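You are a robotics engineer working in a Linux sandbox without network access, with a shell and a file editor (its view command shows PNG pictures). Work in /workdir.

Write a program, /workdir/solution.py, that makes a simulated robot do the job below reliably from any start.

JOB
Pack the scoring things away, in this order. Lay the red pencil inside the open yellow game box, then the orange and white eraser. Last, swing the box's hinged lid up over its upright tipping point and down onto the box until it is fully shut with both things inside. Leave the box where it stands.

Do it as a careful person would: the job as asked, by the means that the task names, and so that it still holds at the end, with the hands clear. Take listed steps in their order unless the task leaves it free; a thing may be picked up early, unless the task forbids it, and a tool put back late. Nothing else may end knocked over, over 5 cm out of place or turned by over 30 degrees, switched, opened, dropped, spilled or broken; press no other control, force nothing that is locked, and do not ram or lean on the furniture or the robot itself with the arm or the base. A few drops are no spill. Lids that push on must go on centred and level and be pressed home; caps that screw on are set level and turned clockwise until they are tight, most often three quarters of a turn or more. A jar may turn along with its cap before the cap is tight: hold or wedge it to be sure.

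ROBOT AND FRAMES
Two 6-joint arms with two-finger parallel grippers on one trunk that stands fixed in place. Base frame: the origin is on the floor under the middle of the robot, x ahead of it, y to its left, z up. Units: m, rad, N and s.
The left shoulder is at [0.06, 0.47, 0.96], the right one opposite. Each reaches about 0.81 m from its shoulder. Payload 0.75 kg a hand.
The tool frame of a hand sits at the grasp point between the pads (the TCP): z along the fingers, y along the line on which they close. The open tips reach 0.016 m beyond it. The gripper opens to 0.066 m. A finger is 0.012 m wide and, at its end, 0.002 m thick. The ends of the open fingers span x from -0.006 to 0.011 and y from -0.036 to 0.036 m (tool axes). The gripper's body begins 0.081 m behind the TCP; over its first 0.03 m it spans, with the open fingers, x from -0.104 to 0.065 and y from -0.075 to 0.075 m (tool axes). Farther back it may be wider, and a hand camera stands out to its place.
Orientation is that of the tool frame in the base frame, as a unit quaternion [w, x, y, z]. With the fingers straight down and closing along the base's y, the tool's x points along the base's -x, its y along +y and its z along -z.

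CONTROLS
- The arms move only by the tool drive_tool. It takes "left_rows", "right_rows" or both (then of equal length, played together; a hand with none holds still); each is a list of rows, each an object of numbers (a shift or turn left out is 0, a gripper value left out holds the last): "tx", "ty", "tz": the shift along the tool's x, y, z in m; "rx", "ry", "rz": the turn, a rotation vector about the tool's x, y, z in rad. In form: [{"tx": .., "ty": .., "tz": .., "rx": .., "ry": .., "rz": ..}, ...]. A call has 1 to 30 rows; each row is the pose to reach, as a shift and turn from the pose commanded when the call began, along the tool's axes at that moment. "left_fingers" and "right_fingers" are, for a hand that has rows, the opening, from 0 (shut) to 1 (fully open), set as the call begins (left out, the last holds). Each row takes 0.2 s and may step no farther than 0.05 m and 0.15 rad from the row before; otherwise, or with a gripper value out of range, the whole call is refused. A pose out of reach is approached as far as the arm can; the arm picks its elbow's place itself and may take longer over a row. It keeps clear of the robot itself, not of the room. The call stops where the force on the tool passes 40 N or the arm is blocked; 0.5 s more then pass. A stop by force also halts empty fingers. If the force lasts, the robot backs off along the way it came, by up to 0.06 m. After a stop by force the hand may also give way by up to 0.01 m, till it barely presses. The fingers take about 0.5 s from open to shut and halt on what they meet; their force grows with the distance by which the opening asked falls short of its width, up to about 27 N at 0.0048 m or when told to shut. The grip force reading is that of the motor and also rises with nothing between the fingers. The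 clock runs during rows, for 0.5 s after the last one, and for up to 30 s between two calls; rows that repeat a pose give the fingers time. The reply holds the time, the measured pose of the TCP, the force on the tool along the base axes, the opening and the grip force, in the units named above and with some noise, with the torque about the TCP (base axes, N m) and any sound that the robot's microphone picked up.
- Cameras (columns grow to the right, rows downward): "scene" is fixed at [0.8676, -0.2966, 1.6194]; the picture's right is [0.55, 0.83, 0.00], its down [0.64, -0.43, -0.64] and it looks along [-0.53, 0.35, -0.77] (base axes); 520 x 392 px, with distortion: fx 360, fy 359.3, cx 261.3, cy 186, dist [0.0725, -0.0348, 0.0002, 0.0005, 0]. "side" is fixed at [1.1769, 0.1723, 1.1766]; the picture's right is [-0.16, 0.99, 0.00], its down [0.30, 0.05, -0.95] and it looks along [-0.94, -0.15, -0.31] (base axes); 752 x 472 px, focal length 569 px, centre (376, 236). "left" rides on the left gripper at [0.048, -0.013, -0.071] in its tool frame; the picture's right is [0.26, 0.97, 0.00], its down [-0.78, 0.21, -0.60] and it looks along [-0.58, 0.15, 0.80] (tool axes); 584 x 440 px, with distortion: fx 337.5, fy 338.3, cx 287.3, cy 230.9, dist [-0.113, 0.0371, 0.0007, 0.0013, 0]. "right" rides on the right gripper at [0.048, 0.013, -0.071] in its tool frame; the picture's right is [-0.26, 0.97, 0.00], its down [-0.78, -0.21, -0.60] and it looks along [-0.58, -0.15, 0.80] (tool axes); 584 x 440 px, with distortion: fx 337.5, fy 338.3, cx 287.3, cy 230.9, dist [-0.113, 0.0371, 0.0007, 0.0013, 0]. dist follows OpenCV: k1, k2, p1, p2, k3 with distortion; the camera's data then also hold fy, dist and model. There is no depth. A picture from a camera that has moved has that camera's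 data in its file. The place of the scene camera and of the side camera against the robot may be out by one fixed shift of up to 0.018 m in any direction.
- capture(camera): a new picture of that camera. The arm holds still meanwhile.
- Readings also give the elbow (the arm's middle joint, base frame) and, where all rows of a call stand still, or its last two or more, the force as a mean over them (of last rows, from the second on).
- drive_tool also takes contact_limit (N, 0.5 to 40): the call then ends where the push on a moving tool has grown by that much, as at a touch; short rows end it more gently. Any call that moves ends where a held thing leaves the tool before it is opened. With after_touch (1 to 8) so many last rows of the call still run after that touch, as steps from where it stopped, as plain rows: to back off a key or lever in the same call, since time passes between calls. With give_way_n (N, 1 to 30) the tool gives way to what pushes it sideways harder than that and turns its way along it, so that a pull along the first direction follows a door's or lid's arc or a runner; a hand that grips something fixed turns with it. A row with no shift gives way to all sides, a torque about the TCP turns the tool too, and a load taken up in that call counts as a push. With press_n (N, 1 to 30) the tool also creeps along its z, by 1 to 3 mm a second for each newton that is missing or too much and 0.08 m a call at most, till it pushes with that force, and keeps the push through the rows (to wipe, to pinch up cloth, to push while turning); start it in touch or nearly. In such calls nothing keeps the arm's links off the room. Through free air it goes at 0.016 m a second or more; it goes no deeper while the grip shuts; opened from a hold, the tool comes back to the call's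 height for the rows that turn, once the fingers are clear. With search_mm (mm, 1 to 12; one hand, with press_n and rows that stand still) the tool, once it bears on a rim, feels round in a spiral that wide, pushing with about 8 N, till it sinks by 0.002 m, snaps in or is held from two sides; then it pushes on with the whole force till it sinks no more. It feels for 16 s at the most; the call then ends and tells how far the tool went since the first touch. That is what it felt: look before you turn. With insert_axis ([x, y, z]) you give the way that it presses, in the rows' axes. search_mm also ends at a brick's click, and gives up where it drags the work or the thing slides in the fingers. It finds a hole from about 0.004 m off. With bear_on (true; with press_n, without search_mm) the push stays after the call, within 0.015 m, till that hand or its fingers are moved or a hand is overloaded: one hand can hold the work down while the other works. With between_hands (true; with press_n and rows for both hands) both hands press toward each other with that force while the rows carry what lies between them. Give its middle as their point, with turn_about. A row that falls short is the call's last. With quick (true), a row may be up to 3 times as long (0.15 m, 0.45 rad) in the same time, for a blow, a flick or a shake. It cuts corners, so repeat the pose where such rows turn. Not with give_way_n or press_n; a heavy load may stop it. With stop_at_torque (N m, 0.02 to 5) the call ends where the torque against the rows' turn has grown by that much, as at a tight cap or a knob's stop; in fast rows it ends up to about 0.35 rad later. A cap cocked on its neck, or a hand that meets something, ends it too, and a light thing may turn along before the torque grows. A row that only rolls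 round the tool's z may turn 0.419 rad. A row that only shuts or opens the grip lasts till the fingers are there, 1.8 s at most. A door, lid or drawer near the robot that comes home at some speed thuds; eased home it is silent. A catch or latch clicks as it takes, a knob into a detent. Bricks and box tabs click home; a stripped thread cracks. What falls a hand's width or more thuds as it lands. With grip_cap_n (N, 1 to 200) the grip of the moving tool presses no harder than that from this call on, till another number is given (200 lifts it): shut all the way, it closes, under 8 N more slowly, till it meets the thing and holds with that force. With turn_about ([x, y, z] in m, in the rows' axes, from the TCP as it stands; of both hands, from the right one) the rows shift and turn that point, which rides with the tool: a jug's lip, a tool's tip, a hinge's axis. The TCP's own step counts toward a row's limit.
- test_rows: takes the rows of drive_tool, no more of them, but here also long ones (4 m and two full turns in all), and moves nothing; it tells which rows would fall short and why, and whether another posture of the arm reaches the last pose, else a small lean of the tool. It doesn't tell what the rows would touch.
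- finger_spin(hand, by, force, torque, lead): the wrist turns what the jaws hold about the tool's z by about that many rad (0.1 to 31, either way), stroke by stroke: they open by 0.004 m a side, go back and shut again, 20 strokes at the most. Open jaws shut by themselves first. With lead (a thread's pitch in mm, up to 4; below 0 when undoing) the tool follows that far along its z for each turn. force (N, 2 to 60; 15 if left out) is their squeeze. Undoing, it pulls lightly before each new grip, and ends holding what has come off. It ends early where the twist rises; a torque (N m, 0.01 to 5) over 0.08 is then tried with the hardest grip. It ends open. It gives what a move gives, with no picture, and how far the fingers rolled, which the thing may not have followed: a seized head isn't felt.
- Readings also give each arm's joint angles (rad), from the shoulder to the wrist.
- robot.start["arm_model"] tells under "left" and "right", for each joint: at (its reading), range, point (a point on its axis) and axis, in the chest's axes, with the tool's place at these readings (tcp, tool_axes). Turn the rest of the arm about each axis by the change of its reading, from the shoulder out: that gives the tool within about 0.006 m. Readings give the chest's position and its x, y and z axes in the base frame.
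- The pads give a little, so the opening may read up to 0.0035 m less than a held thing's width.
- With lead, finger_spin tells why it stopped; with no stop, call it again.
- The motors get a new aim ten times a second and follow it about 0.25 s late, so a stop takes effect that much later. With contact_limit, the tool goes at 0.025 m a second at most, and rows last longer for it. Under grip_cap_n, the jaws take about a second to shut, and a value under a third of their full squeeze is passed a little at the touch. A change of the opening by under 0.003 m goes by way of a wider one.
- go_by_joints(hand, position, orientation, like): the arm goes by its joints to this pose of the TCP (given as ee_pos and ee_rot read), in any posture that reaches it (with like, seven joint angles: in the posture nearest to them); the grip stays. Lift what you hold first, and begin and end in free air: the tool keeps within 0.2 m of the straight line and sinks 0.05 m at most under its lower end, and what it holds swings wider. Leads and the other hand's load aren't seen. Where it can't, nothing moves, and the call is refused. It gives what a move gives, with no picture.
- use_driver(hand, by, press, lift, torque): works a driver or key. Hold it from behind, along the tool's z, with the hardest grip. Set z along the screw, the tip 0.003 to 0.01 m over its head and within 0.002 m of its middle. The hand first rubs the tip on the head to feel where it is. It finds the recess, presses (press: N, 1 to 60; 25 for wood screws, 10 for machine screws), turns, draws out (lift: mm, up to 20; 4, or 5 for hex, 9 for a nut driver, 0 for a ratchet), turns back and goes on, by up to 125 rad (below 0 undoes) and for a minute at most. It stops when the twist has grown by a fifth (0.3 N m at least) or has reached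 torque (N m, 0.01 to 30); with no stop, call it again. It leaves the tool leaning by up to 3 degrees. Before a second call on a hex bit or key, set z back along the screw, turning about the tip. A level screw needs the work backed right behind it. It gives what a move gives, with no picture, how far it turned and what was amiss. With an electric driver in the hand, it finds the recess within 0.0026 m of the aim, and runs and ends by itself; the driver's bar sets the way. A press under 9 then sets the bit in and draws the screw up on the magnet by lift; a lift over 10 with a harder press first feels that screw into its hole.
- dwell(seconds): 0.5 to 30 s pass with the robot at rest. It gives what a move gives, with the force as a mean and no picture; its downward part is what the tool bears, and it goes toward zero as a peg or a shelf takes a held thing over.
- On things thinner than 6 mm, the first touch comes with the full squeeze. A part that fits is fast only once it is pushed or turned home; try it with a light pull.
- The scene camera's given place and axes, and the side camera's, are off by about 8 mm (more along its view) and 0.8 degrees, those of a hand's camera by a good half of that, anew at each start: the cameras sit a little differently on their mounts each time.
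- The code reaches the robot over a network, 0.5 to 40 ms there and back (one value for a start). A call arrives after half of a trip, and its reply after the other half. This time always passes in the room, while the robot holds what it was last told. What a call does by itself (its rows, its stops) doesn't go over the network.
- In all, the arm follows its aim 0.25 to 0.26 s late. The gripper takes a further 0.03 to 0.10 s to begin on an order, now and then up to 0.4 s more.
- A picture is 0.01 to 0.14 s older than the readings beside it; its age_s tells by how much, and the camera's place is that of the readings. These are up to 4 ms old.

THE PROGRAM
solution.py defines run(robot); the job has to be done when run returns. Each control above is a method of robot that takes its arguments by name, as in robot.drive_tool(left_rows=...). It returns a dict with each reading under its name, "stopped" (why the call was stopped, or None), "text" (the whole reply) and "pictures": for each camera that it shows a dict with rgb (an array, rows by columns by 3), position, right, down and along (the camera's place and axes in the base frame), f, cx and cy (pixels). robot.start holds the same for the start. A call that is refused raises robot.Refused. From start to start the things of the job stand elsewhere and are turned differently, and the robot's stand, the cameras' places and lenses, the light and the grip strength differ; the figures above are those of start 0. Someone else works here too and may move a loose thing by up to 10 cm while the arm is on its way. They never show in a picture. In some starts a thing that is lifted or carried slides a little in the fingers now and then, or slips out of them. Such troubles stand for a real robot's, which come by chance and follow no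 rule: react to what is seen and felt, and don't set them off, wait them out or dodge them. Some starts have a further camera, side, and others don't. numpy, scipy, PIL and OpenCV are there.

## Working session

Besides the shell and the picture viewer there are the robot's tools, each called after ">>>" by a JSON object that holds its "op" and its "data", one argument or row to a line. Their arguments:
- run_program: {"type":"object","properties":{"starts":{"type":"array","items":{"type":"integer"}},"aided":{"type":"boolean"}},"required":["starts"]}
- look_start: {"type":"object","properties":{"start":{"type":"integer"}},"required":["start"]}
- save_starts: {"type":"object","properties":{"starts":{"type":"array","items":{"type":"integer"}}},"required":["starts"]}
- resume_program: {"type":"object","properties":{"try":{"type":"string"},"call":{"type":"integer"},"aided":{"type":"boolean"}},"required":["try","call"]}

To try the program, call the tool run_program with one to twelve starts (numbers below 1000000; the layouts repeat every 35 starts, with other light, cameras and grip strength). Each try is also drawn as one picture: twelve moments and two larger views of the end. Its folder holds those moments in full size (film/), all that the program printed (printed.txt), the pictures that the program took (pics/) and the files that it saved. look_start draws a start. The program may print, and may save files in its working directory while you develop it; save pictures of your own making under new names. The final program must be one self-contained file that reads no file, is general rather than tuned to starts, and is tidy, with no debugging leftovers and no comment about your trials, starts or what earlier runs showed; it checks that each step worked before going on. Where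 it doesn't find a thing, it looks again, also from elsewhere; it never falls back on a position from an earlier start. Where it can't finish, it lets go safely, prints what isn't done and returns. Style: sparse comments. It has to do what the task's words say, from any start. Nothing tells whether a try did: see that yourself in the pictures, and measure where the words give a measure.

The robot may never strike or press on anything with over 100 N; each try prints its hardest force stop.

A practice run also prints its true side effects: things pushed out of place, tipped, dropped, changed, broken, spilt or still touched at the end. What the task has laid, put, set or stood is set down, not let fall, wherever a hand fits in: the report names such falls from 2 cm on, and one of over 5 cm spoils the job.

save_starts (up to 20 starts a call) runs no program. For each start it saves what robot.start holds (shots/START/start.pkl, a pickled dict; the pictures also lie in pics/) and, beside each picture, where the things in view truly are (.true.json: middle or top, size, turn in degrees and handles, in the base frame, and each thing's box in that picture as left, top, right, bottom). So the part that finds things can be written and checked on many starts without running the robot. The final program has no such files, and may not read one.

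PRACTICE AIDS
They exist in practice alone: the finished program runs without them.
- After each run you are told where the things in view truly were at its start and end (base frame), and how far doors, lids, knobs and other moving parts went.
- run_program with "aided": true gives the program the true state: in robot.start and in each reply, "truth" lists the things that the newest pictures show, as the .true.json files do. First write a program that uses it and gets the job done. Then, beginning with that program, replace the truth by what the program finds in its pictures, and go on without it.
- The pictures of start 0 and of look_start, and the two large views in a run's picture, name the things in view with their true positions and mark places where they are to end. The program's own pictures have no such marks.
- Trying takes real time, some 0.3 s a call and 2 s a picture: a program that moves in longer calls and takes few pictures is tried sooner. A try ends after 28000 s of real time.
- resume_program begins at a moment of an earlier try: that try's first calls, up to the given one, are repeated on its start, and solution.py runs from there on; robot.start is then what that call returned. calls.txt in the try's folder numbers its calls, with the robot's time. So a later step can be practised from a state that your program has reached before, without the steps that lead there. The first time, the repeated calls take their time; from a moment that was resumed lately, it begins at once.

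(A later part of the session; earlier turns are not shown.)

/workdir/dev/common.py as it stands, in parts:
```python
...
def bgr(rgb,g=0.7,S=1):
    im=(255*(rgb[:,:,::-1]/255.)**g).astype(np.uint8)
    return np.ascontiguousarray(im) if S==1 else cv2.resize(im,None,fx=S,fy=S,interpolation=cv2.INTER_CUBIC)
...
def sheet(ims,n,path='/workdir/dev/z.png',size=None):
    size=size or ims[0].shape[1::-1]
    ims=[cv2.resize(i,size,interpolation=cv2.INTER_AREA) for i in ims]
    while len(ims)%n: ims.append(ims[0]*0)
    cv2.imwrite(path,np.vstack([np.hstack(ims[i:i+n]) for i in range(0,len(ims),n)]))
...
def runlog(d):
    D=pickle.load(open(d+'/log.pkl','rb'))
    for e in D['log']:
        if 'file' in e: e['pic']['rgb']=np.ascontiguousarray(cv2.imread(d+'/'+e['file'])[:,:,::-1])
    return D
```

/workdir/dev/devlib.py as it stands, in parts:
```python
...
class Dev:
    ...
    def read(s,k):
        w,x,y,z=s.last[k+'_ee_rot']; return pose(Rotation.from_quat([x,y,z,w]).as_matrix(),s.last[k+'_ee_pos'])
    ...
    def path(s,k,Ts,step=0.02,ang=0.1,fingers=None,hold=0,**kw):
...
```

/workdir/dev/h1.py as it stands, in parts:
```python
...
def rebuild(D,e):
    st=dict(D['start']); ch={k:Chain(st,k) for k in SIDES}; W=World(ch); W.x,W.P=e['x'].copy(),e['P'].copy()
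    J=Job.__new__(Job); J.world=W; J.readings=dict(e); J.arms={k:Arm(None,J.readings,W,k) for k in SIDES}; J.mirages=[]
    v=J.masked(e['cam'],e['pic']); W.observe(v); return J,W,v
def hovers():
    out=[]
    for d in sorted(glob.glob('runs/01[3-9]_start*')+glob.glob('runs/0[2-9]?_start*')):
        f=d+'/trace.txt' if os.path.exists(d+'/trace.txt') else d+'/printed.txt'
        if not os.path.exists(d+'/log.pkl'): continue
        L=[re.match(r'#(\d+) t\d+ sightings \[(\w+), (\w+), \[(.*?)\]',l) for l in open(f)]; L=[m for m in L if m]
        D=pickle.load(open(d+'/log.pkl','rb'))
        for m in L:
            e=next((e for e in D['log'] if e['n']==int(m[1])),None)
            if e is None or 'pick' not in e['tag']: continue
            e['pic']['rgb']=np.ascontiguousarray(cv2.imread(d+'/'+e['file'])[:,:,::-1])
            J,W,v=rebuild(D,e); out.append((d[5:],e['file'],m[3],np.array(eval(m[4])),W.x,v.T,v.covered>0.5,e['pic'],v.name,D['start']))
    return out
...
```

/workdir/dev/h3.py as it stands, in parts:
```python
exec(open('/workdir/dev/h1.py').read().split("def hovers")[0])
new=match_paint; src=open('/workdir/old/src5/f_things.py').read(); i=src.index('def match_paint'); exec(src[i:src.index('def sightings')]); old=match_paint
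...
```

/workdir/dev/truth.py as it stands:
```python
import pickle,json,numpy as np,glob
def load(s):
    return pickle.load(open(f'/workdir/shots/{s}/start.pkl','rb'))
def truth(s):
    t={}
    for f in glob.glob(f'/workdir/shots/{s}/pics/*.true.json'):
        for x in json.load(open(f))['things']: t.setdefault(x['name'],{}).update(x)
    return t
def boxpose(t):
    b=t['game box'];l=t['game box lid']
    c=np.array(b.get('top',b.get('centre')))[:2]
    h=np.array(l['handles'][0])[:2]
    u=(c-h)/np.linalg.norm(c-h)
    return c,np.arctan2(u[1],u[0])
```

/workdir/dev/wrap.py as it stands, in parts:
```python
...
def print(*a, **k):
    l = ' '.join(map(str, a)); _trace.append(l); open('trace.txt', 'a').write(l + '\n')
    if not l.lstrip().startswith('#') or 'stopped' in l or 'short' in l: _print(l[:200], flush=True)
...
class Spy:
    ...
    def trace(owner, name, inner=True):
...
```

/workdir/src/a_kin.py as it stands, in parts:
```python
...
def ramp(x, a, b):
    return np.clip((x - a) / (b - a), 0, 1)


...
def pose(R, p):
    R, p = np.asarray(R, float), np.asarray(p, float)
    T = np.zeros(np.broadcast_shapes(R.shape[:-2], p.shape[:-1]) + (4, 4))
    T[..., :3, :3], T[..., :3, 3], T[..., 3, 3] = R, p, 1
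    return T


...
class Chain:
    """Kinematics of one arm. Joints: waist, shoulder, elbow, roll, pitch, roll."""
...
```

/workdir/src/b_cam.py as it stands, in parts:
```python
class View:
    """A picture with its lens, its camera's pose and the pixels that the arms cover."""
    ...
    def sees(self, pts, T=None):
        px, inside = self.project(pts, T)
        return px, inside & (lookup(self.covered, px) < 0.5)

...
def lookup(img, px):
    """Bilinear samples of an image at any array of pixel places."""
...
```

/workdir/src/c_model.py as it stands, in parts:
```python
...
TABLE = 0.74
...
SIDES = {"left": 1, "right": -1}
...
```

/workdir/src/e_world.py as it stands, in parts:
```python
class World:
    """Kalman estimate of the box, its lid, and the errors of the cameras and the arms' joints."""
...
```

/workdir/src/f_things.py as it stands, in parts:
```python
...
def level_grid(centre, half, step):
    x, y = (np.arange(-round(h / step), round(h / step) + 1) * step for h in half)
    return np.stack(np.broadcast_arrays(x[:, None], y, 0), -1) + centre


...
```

>>> {"op": "run_program", "data": {
  "starts": [61,71,77,80,82,83,84,86,87,88,90,94]
}}

```text
start 61: the program ran to its end; ended at 232 s after 134 calls; force stops 0; side effects: none; picture: runs/015_start61/film.png
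truly, at the start (base frame, m): pencil middle [0.426, -0.289, 0.744], turned -134.0 degrees; game box top [0.455, -0.04, 0.743], turned 49.0 degrees; eraser middle [0.475, 0.201, 0.746], turned 73.0 degrees; game box lid middle [0.253, 0.133, 0.85], turned to 150.0 degrees (shut 0.0, open 150.0)
truly, at the end (base frame, m): pencil middle [0.431, -0.073, 0.748], turned -40.0 degrees; game box top [0.461, -0.034, 0.743], turned 50.0 degrees; eraser middle [0.43, 0.025, 0.75], turned 140.0 degrees; game box lid middle [0.465, -0.038, 0.777], turned to -0.0 degrees (shut 0.0, open 150.0); yellow-backed silver whale card middle [0.353, -0.547, 0.746]; yellow-backed starfish card middle [0.356, -0.553, 0.742]; blue-backed golden carp card middle [0.354, -0.652, 0.746]; blue-backed green carp card middle [0.357, -0.648, 0.745]; blue-backed grey heron card middle [0.357, -0.644, 0.744]; blue-backed golden pheasant card middle [0.357, -0.653, 0.745]; blue-backed green snail card middle [0.355, -0.642, 0.742]; blue-backed brown snail card middle [0.357, -0.656, 0.744]; blue-backed yellow fish card middle [0.353, -0.659, 0.742]
truly, parts that move: game box lid turns from 0 (shut) to 150 (open) degrees: 150 at the start, -0 to 150 on the way, -0 at the end
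side True used False
END t 232.4 calls 134 pics 15 cpu 23

start 71: the program ran to its end; ended at 235 s after 138 calls; force stops 0; side effects: none; picture: runs/015_start71/film.png
truly, at the start (base frame, m): pencil middle [0.339, -0.159, 0.744], turned 165.0 degrees; game box top [0.458, -0.041, 0.743], turned -139.0 degrees; eraser middle [0.571, 0.139, 0.746], turned 124.0 degrees; game box lid middle [0.632, -0.243, 0.85], turned to 150.0 degrees (shut 0.0, open 150.0)
truly, at the end (base frame, m): game box top [0.455, -0.039, 0.743], turned -140.0 degrees; game box lid middle [0.451, -0.034, 0.777], turned to -0.0 degrees (shut 0.0, open 150.0)
truly, parts that move: game box lid turns from 0 (shut) to 150 (open) degrees: 150 at the start, -0 to 150 on the way, -0 at the end; dial turns from 0 (shut) to 355 (open) degrees: 0 at the start, 0 to 0 on the way, 0 at the end
side True used True
END t 235.4 calls 138 pics 21 cpu 31

start 77: the program ran to its end; ended at 370 s after 203 calls; force stops 0; side effects: none; picture: runs/015_start77/film.png
truly, at the start (base frame, m): pencil middle [0.319, -0.337, 0.744], turned -59.0 degrees; game box top [0.445, 0.021, 0.743], turned 32.0 degrees; eraser middle [0.32, 0.265, 0.746], turned -1.0 degrees; game box lid middle [0.303, 0.246, 0.85], turned to 150.0 degrees (shut 0.0, open 150.0)
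truly, at the end (base frame, m): pencil middle [0.424, -0.019, 0.748], turned -55.0 degrees; game box top [0.453, 0.017, 0.743], turned 33.0 degrees; eraser middle [0.435, 0.083, 0.75], turned 107.0 degrees; game box lid middle [0.456, 0.012, 0.777], turned to -0.0 degrees (shut 0.0, open 150.0); yellow-backed silver whale card middle [0.353, -0.647, 0.746]; yellow-backed red crane card middle [0.352, -0.648, 0.745]; yellow-backed golden moth card middle [0.35, -0.647, 0.744]; yellow-backed night moth card middle [0.349, -0.647, 0.743]; yellow-backed speckled hen card middle [0.351, -0.65, 0.744]; yellow-backed starfish card middle [0.356, -0.653, 0.742]; yellow-backed purple crab card middle [0.343, -0.649, 0.74]; yellow-backed dark blue hen card middle [0.355, -0.654, 0.741]
truly, parts that move: game box lid turns from 0 (shut) to 150 (open) degrees: 150 at the start, -0 to 150 on the way, -0 at the end; dial turns from 0 (shut) to 355 (open) degrees: 0 at the start, 0 to 0 on the way, 0 at the end
side True used True
END t 369.7 calls 203 pics 33 cpu 56

start 80: the program ran to its end; ended at 260 s after 147 calls; force stops 0; side effects: none; picture: runs/015_start80/film.png
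truly, at the start (base frame, m): pencil middle [0.325, -0.178, 0.744], turned -96.0 degrees; game box top [0.566, -0.034, 0.743], turned 162.0 degrees; eraser middle [0.677, 0.253, 0.746], turned -94.0 degrees; game box lid middle [0.481, -0.286, 0.85], turned to 150.0 degrees (shut 0.0, open 150.0)
truly, at the end (base frame, m): game box top [0.57, -0.044, 0.743], turned 164.0 degrees; game box lid middle [0.571, -0.038, 0.777], turned to -0.0 degrees (shut 0.0, open 150.0)
truly, parts that move: game box lid turns from 0 (shut) to 150 (open) degrees: 150 at the start, -0 to 150 on the way, -0 at the end; dial turns from 0 (shut) to 355 (open) degrees: 0 at the start, 0 to 0 on the way, 0 at the end
side True used True
END t 259.6 calls 147 pics 21 cpu 34

start 82: the program ran to its end; ended at 232 s after 133 calls; force stops 0; side effects: none; picture: runs/015_start82/film.png
truly, at the start (base frame, m): pencil middle [0.49, -0.222, 0.744], turned 48.0 degrees; game box top [0.405, 0.051, 0.743], turned -122.0 degrees; eraser middle [0.443, 0.269, 0.746], turned -141.0 degrees; game box lid middle [0.63, -0.092, 0.85], turned to 150.0 degrees (shut 0.0, open 150.0); game box middle [0.405, 0.051, 0.758], turned -122.0 degrees
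truly, at the end (base frame, m): pencil middle [0.36, 0.026, 0.748], turned 131.0 degrees; game box top [0.407, 0.057, 0.743], turned -123.0 degrees; eraser middle [0.374, 0.099, 0.75], turned -48.0 degrees; game box lid middle [0.402, 0.06, 0.777], turned to -0.0 degrees (shut 0.0, open 150.0); blue-backed golden carp card middle [0.355, -0.552, 0.746]; blue-backed green carp card middle [0.358, -0.548, 0.745]; blue-backed grey heron card middle [0.358, -0.544, 0.744]; blue-backed green snail card middle [0.356, -0.542, 0.742]; blue-backed blue whale card middle [0.353, -0.543, 0.741]; yellow-backed silver whale card middle [0.353, -0.446, 0.746]; yellow-backed speckled hen card middle [0.352, -0.45, 0.744]; yellow-backed starfish card middle [0.357, -0.453, 0.742]; yellow-backed turtle card middle [0.346, -0.451, 0.741]
truly, parts that move: game box lid turns from 0 (shut) to 150 (open) degrees: 150 at the start, -0 to 150 on the way, -0 at the end; dial turns from 0 (shut) to 355 (open) degrees: 0 at the start, 0 to 0 on the way, 0 at the end
side True used False
eraser: the eraser has moved
END t 231.9 calls 133 pics 17 cpu 25

start 83: the program ran to its end; ended at 397 s after 208 calls; force stops 0; side effects: none; picture: runs/015_start83/film.png
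truly, at the start (base frame, m): pencil middle [0.306, -0.238, 0.744], turned -171.0 degrees; game box top [0.471, -0.045, 0.743], turned 149.0 degrees; eraser middle [0.556, 0.253, 0.746], turned -3.0 degrees; game box lid middle [0.333, -0.273, 0.85], turned to 150.0 degrees (shut 0.0, open 150.0)
truly, at the end (base frame, m): game box top [0.466, -0.048, 0.743], turned 150.0 degrees; game box lid middle [0.469, -0.043, 0.777], turned to -0.0 degrees (shut 0.0, open 150.0)
truly, parts that move: game box lid turns from 0 (shut) to 150 (open) degrees: 150 at the start, -0 to 150 on the way, -0 at the end; dial turns from 0 (shut) to 355 (open) degrees: 0 at the start, 0 to 0 on the way, 0 at the end
side True used True
END t 396.7 calls 208 pics 33 cpu 57

start 84: the program ran to its end; ended at 296 s after 158 calls; force stops 0; side effects: none; picture: runs/015_start84/film.png
truly, at the start (base frame, m): pencil middle [0.452, -0.217, 0.744], turned 131.0 degrees; game box top [0.359, 0.068, 0.743], turned -177.0 degrees; eraser middle [0.457, 0.282, 0.746], turned -95.0 degrees; game box lid middle [0.374, -0.198, 0.85], turned to 150.0 degrees (shut 0.0, open 150.0); game box middle [0.359, 0.068, 0.758], turned -177.0 degrees
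truly, at the end (base frame, m): pencil middle [0.368, 0.117, 0.748], turned 34.0 degrees; game box top [0.364, 0.069, 0.743], turned -177.0 degrees; eraser middle [0.373, 0.035, 0.75], turned 48.0 degrees; game box lid middle [0.364, 0.075, 0.777], turned to -0.0 degrees (shut 0.0, open 150.0); yellow-backed silver whale card middle [0.353, -0.546, 0.746]; yellow-backed golden moth card middle [0.351, -0.547, 0.744]; yellow-backed sand crab card middle [0.348, -0.549, 0.742]; yellow-backed turtle card middle [0.346, -0.551, 0.741]; blue-backed golden carp card middle [0.355, -0.652, 0.746]; blue-backed green carp card middle [0.358, -0.648, 0.745]; blue-backed grey heron card middle [0.358, -0.644, 0.744]; blue-backed golden pheasant card middle [0.357, -0.653, 0.745]; blue-backed brown snail card middle [0.358, -0.656, 0.744]; blue-backed yellow fish card middle [0.354, -0.659, 0.742]
truly, parts that move: game box lid turns from 0 (shut) to 150 (open) degrees: 150 at the start, -0 to 150 on the way, -0 at the end; dial turns from 0 (shut) to 355 (open) degrees: 0 at the start, 0 to 0 on the way, 0 at the end
side True used False
eraser: the eraser is not under the hand
END t 295.8 calls 158 pics 20 cpu 38

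start 86: the program ran to its end; ended at 230 s after 122 calls; force stops 0; side effects: none; picture: runs/015_start86/film.png
truly, at the start (base frame, m): pencil middle [0.426, -0.299, 0.744], turned 154.0 degrees; game box top [0.433, -0.019, 0.743], turned 20.0 degrees; eraser middle [0.428, 0.221, 0.746], turned -156.0 degrees; game box lid middle [0.344, 0.232, 0.85], turned to 150.0 degrees (shut 0.0, open 150.0); game box middle [0.433, -0.019, 0.758], turned 20.0 degrees
truly, at the end (base frame, m): pencil middle [0.379, -0.037, 0.748], turned 110.0 degrees; game box top [0.435, -0.025, 0.743], turned 20.0 degrees; eraser middle [0.473, -0.063, 0.75], turned -70.0 degrees; game box lid middle [0.437, -0.03, 0.777], turned to -0.0 degrees (shut 0.0, open 150.0); yellow-backed silver whale card middle [0.403, -0.696, 0.746]; yellow-backed golden moth card middle [0.401, -0.697, 0.744]; yellow-backed red crane card middle [0.403, -0.698, 0.745]; yellow-backed night moth card middle [0.4, -0.697, 0.743]; yellow-backed speckled hen card middle [0.402, -0.7, 0.744]; yellow-backed sand crab card middle [0.398, -0.699, 0.742]; yellow-backed turtle card middle [0.396, -0.701, 0.741]; yellow-backed purple crab card middle [0.394, -0.699, 0.74]
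truly, parts that move: game box lid turns from 0 (shut) to 150 (open) degrees: 150 at the start, -0 to 150 on the way, -0 at the end; dial turns from 0 (shut) to 355 (open) degrees: 0 at the start, 0 to 0 on the way, 0 at the end
side True used False
END t 230.1 calls 122 pics 15 cpu 25

start 87: the program ran to its end; ended at 237 s after 137 calls; force stops 0; side effects: none; picture: runs/015_start87/film.png
truly, at the start (base frame, m): pencil middle [0.449, -0.207, 0.744], turned 155.0 degrees; game box top [0.446, 0.077, 0.743], turned 151.0 degrees; eraser middle [0.452, 0.424, 0.746], turned -101.0 degrees; game box lid middle [0.317, -0.156, 0.85], turned to 150.0 degrees (shut 0.0, open 150.0); blue-backed golden carp card middle [0.305, -0.502, 0.746]; blue-backed golden pheasant card middle [0.307, -0.503, 0.745]; blue-backed green carp card middle [0.308, -0.498, 0.745]; blue-backed grey heron card middle [0.308, -0.494, 0.744]; blue-backed brown snail card middle [0.308, -0.506, 0.744]; blue-backed green snail card middle [0.306, -0.492, 0.742]; blue-backed red beetle card middle [0.306, -0.507, 0.743]; blue-backed blue whale card middle [0.303, -0.493, 0.741]; blue-backed yellow fish card middle [0.304, -0.509, 0.742]; yellow-backed silver whale card middle [0.303, -0.396, 0.746]; blue-backed pink moth card middle [0.3, -0.497, 0.74]; blue-backed squid card middle [0.301, -0.507, 0.741]
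truly, at the end (base frame, m): pencil middle [0.416, 0.099, 0.748], turned 60.0 degrees; game box top [0.45, 0.078, 0.743], turned 150.0 degrees; eraser middle [0.496, 0.111, 0.75], turned 60.0 degrees; game box lid middle [0.453, 0.084, 0.777], turned to -0.0 degrees (shut 0.0, open 150.0); blue-backed golden carp card middle [0.305, -0.502, 0.746]; blue-backed golden pheasant card middle [0.307, -0.503, 0.745]; blue-backed green carp card middle [0.308, -0.498, 0.745]; blue-backed grey heron card middle [0.308, -0.494, 0.744]; blue-backed green snail card middle [0.306, -0.492, 0.742]
truly, parts that move: game box lid turns from 0 (shut) to 150 (open) degrees: 150 at the start, -0 to 150 on the way, -0 at the end; dial turns from 0 (shut) to 355 (open) degrees: 0 at the start, 0 to 0 on the way, 0 at the end
side True used False
END t 237.5 calls 137 pics 15 cpu 25

start 88: the program ran to its end; ended at 231 s after 130 calls; force stops 0; side effects: none; picture: runs/015_start88/film.png
truly, at the start (base frame, m): pencil middle [0.326, -0.342, 0.744], turned 101.0 degrees; game box top [0.425, 0.053, 0.743], turned 178.0 degrees; eraser middle [0.313, 0.292, 0.746], turned -176.0 degrees; game box lid middle [0.418, -0.213, 0.85], turned to 150.0 degrees (shut 0.0, open 150.0); game box middle [0.425, 0.053, 0.758], turned 178.0 degrees
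truly, at the end (base frame, m): game box top [0.428, 0.05, 0.743], turned 178.0 degrees; game box lid middle [0.428, 0.056, 0.777], turned to -0.0 degrees (shut 0.0, open 150.0); yellow-backed silver whale card middle [0.353, -0.547, 0.746]; yellow-backed speckled hen card middle [0.351, -0.55, 0.744]; yellow-backed starfish card middle [0.356, -0.553, 0.742]; yellow-backed turtle card middle [0.345, -0.551, 0.741]; blue-backed golden carp card middle [0.354, -0.652, 0.746]; blue-backed green carp card middle [0.357, -0.648, 0.745]; blue-backed grey heron card middle [0.357, -0.644, 0.744]; blue-backed golden pheasant card middle [0.357, -0.653, 0.745]; blue-backed green snail card middle [0.355, -0.642, 0.742]; blue-backed blue whale card middle [0.352, -0.643, 0.741]; blue-backed brown snail card middle [0.357, -0.656, 0.744]; blue-backed yellow fish card middle [0.353, -0.659, 0.742]
truly, parts that move: game box lid turns from 0 (shut) to 150 (open) degrees: 150 at the start, -0 to 150 on the way, -0 at the end; dial turns from 0 (shut) to 355 (open) degrees: 0 at the start, 0 to 0 on the way, 0 at the end
side True used True
END t 230.7 calls 130 pics 21 cpu 35

start 90: the program ran to its end; ended at 389 s after 163 calls; force stops 0; side effects: none; picture: runs/015_start90/film.png
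truly, at the start (base frame, m): pencil middle [0.406, -0.28, 0.744], turned -171.0 degrees; game box top [0.519, 0.003, 0.743], turned 164.0 degrees; eraser middle [0.321, 0.268, 0.746], turned -23.0 degrees; game box lid middle [0.447, -0.253, 0.85], turned to 150.0 degrees (shut 0.0, open 150.0)
truly, at the end (base frame, m): pencil middle [0.584, -0.437, 0.745], turned -150.0 degrees; game box top [0.522, 0.004, 0.743], turned 165.0 degrees; eraser middle [0.321, 0.268, 0.746], turned -23.0 degrees; game box lid middle [0.478, -0.155, 0.921], turned to 100.0 degrees (shut 0.0, open 150.0); blue-backed golden carp card middle [0.355, -0.652, 0.746]; blue-backed green carp card middle [0.358, -0.648, 0.745]; blue-backed grey heron card middle [0.358, -0.644, 0.744]; blue-backed golden pheasant card middle [0.357, -0.653, 0.745]; blue-backed brown snail card middle [0.358, -0.656, 0.744]; blue-backed yellow fish card middle [0.354, -0.659, 0.742]
truly, parts that move: game box lid turns from 0 (shut) to 150 (open) degrees: 150 at the start, 100 to 150 on the way, 100 at the end; dial turns from 0 (shut) to 355 (open) degrees: 0 at the start, 0 to 0 on the way, 0 at the end
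side True used True
Not done: the pencil, the eraser, the lid (the pencil is not in the box).
END t 388.6 calls 163 pics 52 cpu 91

start 94: the program ran to its end; ended at 254 s after 135 calls; force stops 0; side effects: none; picture: runs/015_start94/film.png
truly, at the start (base frame, m): pencil middle [0.303, -0.209, 0.744], turned 161.0 degrees; game box top [0.45, 0.013, 0.743], turned -41.0 degrees; eraser middle [0.637, 0.319, 0.746], turned 141.0 degrees; game box lid middle [0.624, 0.215, 0.85], turned to 150.0 degrees (shut 0.0, open 150.0); game box middle [0.45, 0.013, 0.758], turned -41.0 degrees
truly, at the end (base frame, m): pencil middle [0.463, -0.01, 0.748], turned 66.0 degrees; game box top [0.447, 0.007, 0.743], turned -40.0 degrees; eraser middle [0.381, 0.003, 0.75], turned 50.0 degrees; game box lid middle [0.443, 0.003, 0.777], turned to -0.0 degrees (shut 0.0, open 150.0)
truly, parts that move: game box lid turns from 0 (shut) to 150 (open) degrees: 150 at the start, -0 to 150 on the way, -0 at the end; dial turns from 0 (shut) to 355 (open) degrees: 0 at the start, 0 to 0 on the way, 0 at the end
side True used False
END t 253.8 calls 135 pics 17 cpu 30
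```

```bash
cd /workdir; grep -v "observe\|route\|touch_down" runs/015_start90/trace.txt | cut -c1-230 | head -90
```

```text
side True used True
#4 t6 find_box [[scene, side]] -> True  box 0.489 -0.129 74.4 lid 149.5 c001 g[]
#6 t6 believed [pencil, scene] -> [(0.418 -0.275 0.740 9) s0.87 v1.00] 
#6 t6 believed [pencil, side] -> [(0.415 -0.278 0.740 9) s0.66 v1.00] 
#8 t19 believed [pencil, right] -> [(0.414 -0.275 0.740 9) s0.68 v1.00] 
#8 t19 locate [pencil] -> (0.414 -0.275 0.740 9) 
#8 t19 choose [pencil, (0.414 -0.275 0.740 9), 0] -> [8.0094, right, None] 
#8 t19 best_swing [1.7453] -> [right, swing(c0.79 e1 f-1 [[2.6, 0.49, 0.0, 0.2], [1.75, 0.49, 0.24, 0.2]])] 
#10 t29 best_swing [1.7453] -> [right, swing(c0.79 e1 f-1 [[2.61, 0.49, -0.24, 0.24], [1.75, 0.49, 0.24, 0.2]])] 
#22 t54 find_lid [[scene, side]] -> True  box 0.488 -0.128 74.7 lid 102.1 c008 g[[0.63, 0.35]]
#22 t54 swing [1.7453] -> None 
#25 t64 believed [pencil, right] -> [(0.421 -0.282 0.740 9) s0.87 v1.00] 
#25 t64 locate [pencil] -> (0.421 -0.282 0.740 9) 
#25 t64 choose [pencil, (0.421 -0.282 0.740 9), 1] -> [7.1453, right, grasp(c4.15 pitch -0 open 0.036 place(c3.94 (0.601 -0.432 0.740 30)))] 
#29 t82 sightings [right, pencil, [0.421, -0.282, 0.74], [0.1700, 0.1700]] -> [(0.421 -0.281 0.740 9) s0.54 v0.71] 
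#41 t94 settle [right, 0.7400] -> 0.0008 
#43 t98 pick [right, pencil, (0.421 -0.282 0.740 9), grasp(c4.15 pitch -0 open 0.036 place(c3.94 (0.601 -0.432 0.740 30)))] -> None 
#61 t119 lay [place(c3.94 (0.601 -0.432 0.740 30))] -> False 
#64 t124 believed [pencil, right] -> [] 
#67 t129 believed [pencil, scene] -> [] 
#67 t129 believed [pencil, side] -> [] 
#69 t136 believed [pencil, left] -> [] 
#71 t141 believed [pencil, left] -> [] 
#73 t144 believed [pencil, left] -> [] 
#77 t159 believed [pencil, right] -> [(0.490 -0.462 0.740 8) s0.31 v0.46] 
#79 t165 believed [pencil, right] -> [] 
#81 t171 believed [pencil, right] -> [] 
#83 t175 believed [pencil, right] -> [] 
#85 t178 believed [pencil, right] -> [] 
#85 t178 locate [pencil] -> None 
#85 t178 best_swing [2.6180] -> [right, swing(c0.75 e1 f-1 [[1.76, 0.35, 0.24, 0.2], [2.62, 0.49, -0.24, 0.24]])] 
#87 t182 best_swing [2.6180] -> [right, swing(c0.77 e1 f-1 [[1.76, 0.35, 0.24, 0.2], [2.62, 0.49, -0.24, 0.24]])] 
#98 t203 find_lid [[scene, side]] -> True  box 0.490 -0.132 74.8 lid 149.1 c025 g[[0.63, 0.34]]
#98 t203 swing [2.6180] -> None 
#101 t213 believed [pencil, right] -> [] 
#104 t220 believed [pencil, scene] -> [] 
#104 t220 believed [pencil, side] -> [] 
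#106 t228 believed [pencil, left] -> [] 
#108 t231 believed [pencil, left] -> [] 
#110 t235 believed [pencil, left] -> [] 
#113 t244 believed [pencil, right] -> [] 
#115 t248 believed [pencil, right] -> [] 
#118 t260 believed [pencil, left] -> [] 
#121 t268 believed [pencil, right] -> [(0.225 0.011 0.740 76) s0.59 v0.76] 
#123 t274 believed [pencil, right] -> [] 
#123 t274 locate [pencil] -> None 
#123 t274 best_swing [1.7453] -> [right, swing(c0.78 e1 f-1 [[2.6, 0.49, 0.0, 0.2], [1.75, 0.49, 0.24, 0.2]])] 
#126 t285 best_swing [1.7453] -> [right, swing(c0.78 e1 f-1 [[2.61, 0.63, 0.0, 0.2], [1.75, 0.49, 0.24, 0.2]])] 
#137 t307 find_lid [[scene, side]] -> True  box 0.493 -0.132 75.1 lid 101.2 c040 g[[0.63, 0.34]]
#137 t307 swing [1.7453] -> None 
#140 t316 believed [pencil, right] -> [] 
#143 t323 believed [pencil, scene] -> [] 
#143 t323 believed [pencil, side] -> [] 
#145 t331 believed [pencil, left] -> [] 
#147 t336 believed [pencil, left] -> [] 
#150 t347 believed [pencil, right] -> [(0.596 -0.438 0.740 30) s0.52 v1.00] 
#152 t351 believed [pencil, right] -> [] 
#155 t364 believed [pencil, left] -> [] 
#157 t368 believed [pencil, left] -> [] 
#160 t378 believed [pencil, right] -> [(0.598 -0.441 0.740 30) s0.30 v1.00] 
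#162 t383 believed [pencil, right] -> [] 
#162 t383 locate [pencil] -> None 
Not done: the pencil, the eraser, the lid (the pencil is not in the box).
END t 388.6 calls 163 pics 52 cpu 91
```

View /workdir/runs/015_start90/film.png

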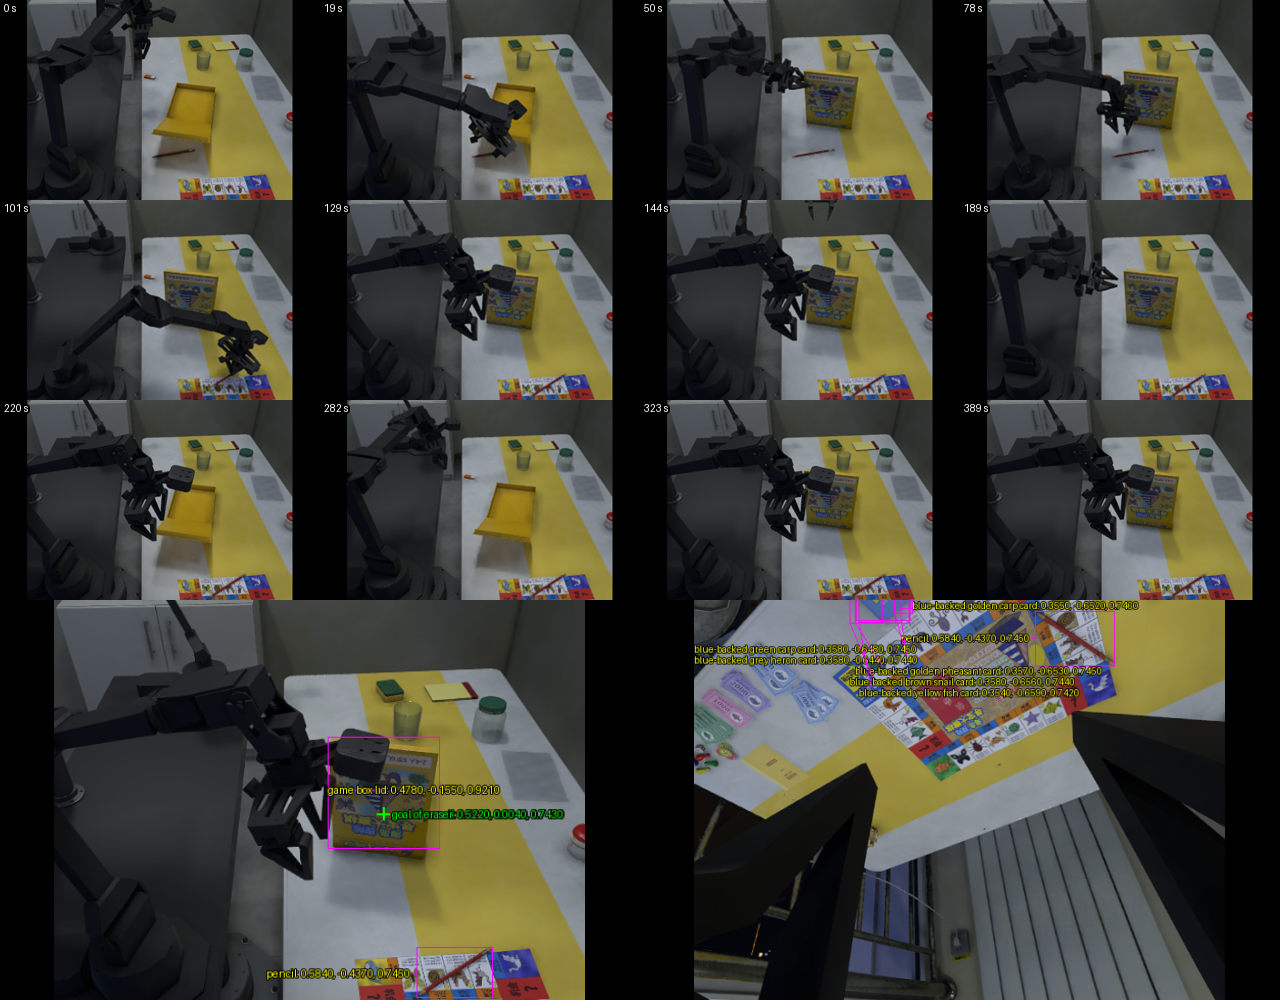

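```bash
cd /workdir; export OMP_NUM_THREADS=1; cat > dev/h4.py <<'E'
exec(open('/workdir/dev/h1.py').read().split("def hovers")[0])
D=runlog('runs/015_start90'); c=np.array([0.56,-0.46,TABLE+0.004]); ims=[]
for e in D['log'][11:]:
    J,W,v=rebuild(D,e); pts=level_grid(c,(0.15,0.15),0.001); px,ok=v.sees(pts)
    if ok[130:230,140:200].mean()>0.8:
        rgb=lookup(v.rgb,px)*ok[...,None]; r,g,b=np.moveaxis(lookup(v.log,px),-1,0); gray=lambda a:np.repeat(np.clip(a,0,255).astype(np.uint8)[...,None],3,-1)
        im=np.vstack([bgr(rgb.astype(np.uint8)),gray(60+(r-g)*250)]); cv2.putText(im,e['file']+' '+e['cam'],(3,14),0,0.5,(0,255,0)); ims.append(im)
print(len(ims)); sheet(ims[:10],5,'/tmp/a.png')
E
python3 dev/h4.py
```

```text
15
```

View /tmp/a.png

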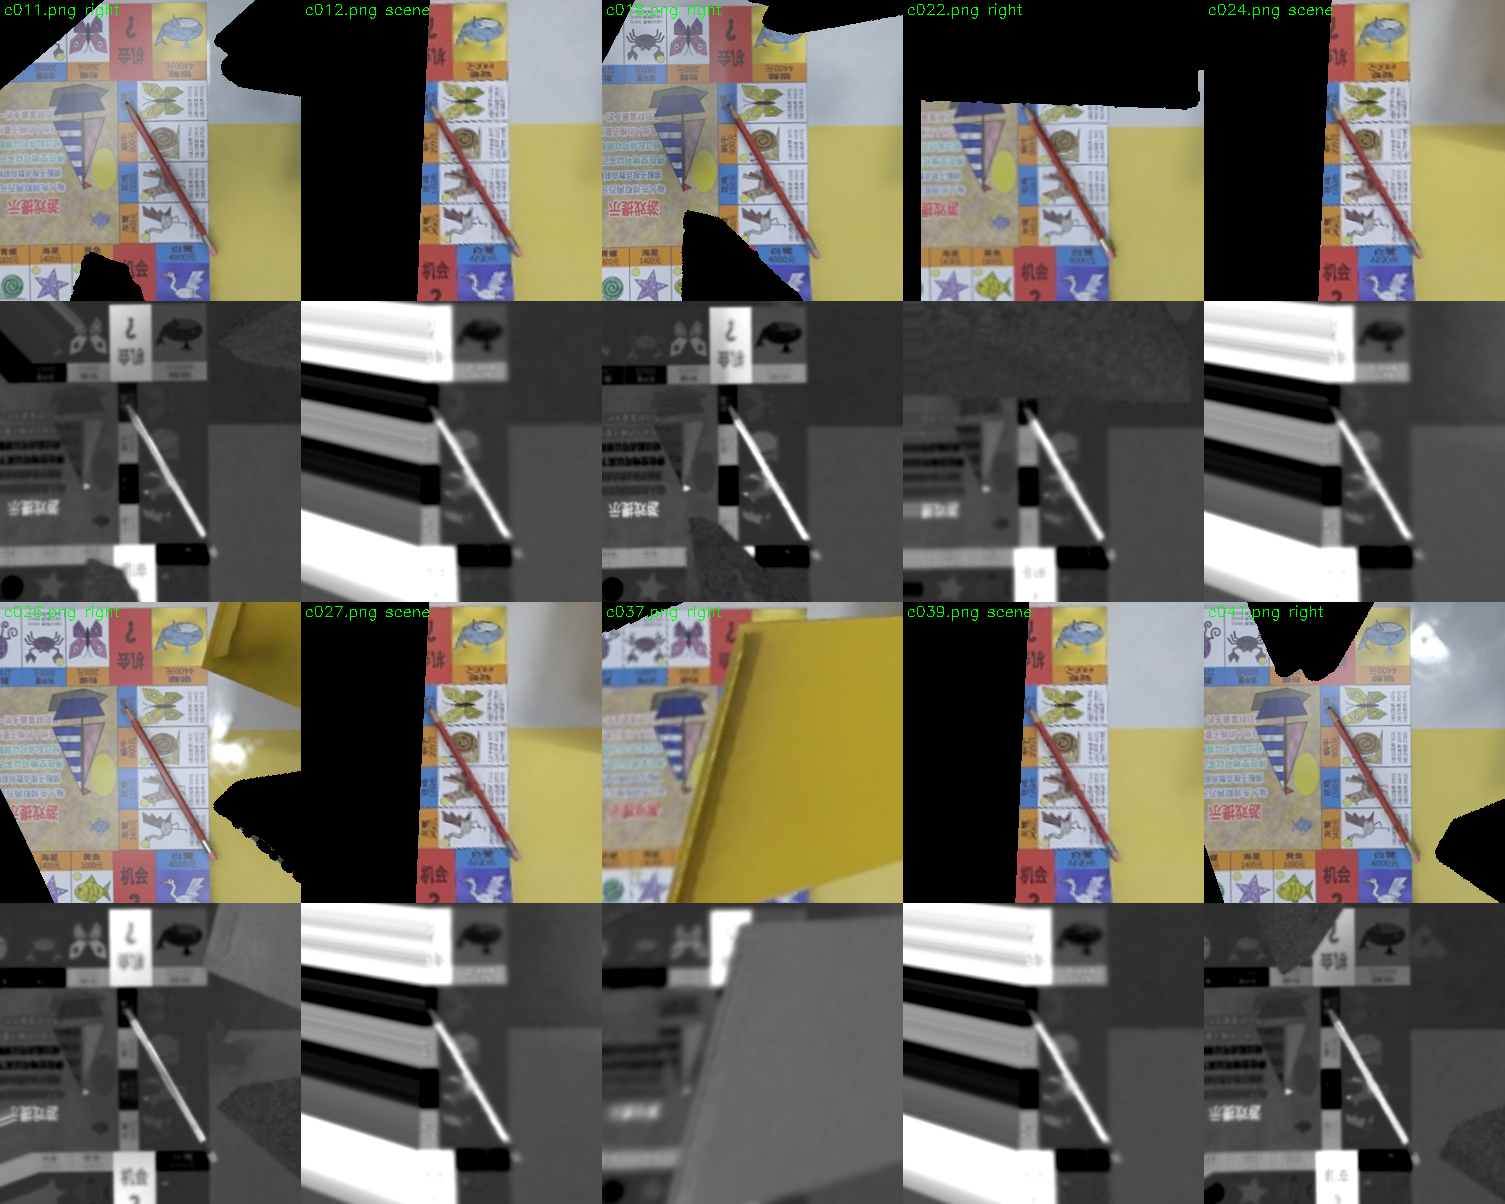

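```bash
cd /workdir; export OMP_NUM_THREADS=1; cat > dev/h5.py <<'E'
exec(open('/workdir/dev/h1.py').read().split("def hovers")[0])
part=int(sys.argv[1]); os.makedirs('/tmp/set',exist_ok=True)
for d in sorted(glob.glob('runs/01[3-9]_start*')+glob.glob('runs/0[2-9]?_start*'))[part::2]:
    f=d+'/trace.txt' if os.path.exists(d+'/trace.txt') else d+'/printed.txt'; o='/tmp/set/'+d[5:]+'.pkl'
    if not os.path.exists(d+'/log.pkl') or os.path.exists(o): continue
    txt=open(f).read(); true={}
    for k in('pencil','eraser'):
        true[k]=[(float(m[1]),float(m[2])) for m in re.finditer(r'locate \[%s\] -> \((\S+) (\S+) '%k,txt)]+[(float(m[1]),float(m[2])) for m in re.finditer(r'sightings \[\w+, %s.*?-> \[\((\S+) (\S+) '%k,txt)]
    if d.endswith('015_start90'): true['pencil']+=[(0.59,-0.437)]; true['eraser']+=[(0.321,0.268)]
    D=runlog(d); out=[]; seen=set()
    for i,e in enumerate(D['log']):
        if i<2 and e['cam'] not in SIDES and 'find_box' in e['tag']: continue
        if e['x'][3]<1 or 'lay' in e['tag'] or 'box_moved' in e['tag'] or 'find_lid' in e['tag']: continue
        J,W,v=rebuild(D,e); out.append(dict(file=d+'/'+e['file'],tag=e['tag'],x=W.x,T=v.T,cov=np.packbits(v.covered>0.5),pic={k:a for k,a in e['pic'].items() if k!='rgb'},name=v.name,n=e['n']))
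    pickle.dump(dict(start=D['start'],true=true,pics=out),open(o,'wb'))
E
cat > dev/hset.py <<'E'
exec(open('/workdir/dev/common.py').read())
def pictures(part=0,parts=1,pat='*'):
    for f in sorted(glob.glob('/tmp/set/%s.pkl'%pat))[part::parts]:
        S=pickle.load(open(f,'rb')); ch={k:Chain(S['start'],k) for k in SIDES}
        for e in S['pics']:
            W=World(ch); W.x=e['x']; v=View(e['name'],dict(e['pic'],rgb=np.ascontiguousarray(cv2.imread(e['file'])[:,:,::-1]))); v.T=e['T']
            v.covered=np.unpackbits(e['cov'])[:v.h*v.w].reshape(v.h,v.w).astype(np.float32); yield S,e,W,v
def trust(W,s):
    far=min(np.linalg.norm(c.shoulder[:2]-s.pose[:2,3]) for c in W.chains.values()); return s.score-ramp(far,0.72,0.85)-ramp(s.pose[0,3],0.22,0.18)
E
(timeout 560 python3 dev/h5.py 0 & timeout 560 python3 dev/h5.py 1; wait); python3 -c "
import pickle,glob; print(sum(len(pickle.load(open(f,'rb'))['pics']) for f in glob.glob('/tmp/set/*.pkl')), len(glob.glob('/tmp/set/*.pkl')))"
```

```text
585 36
```

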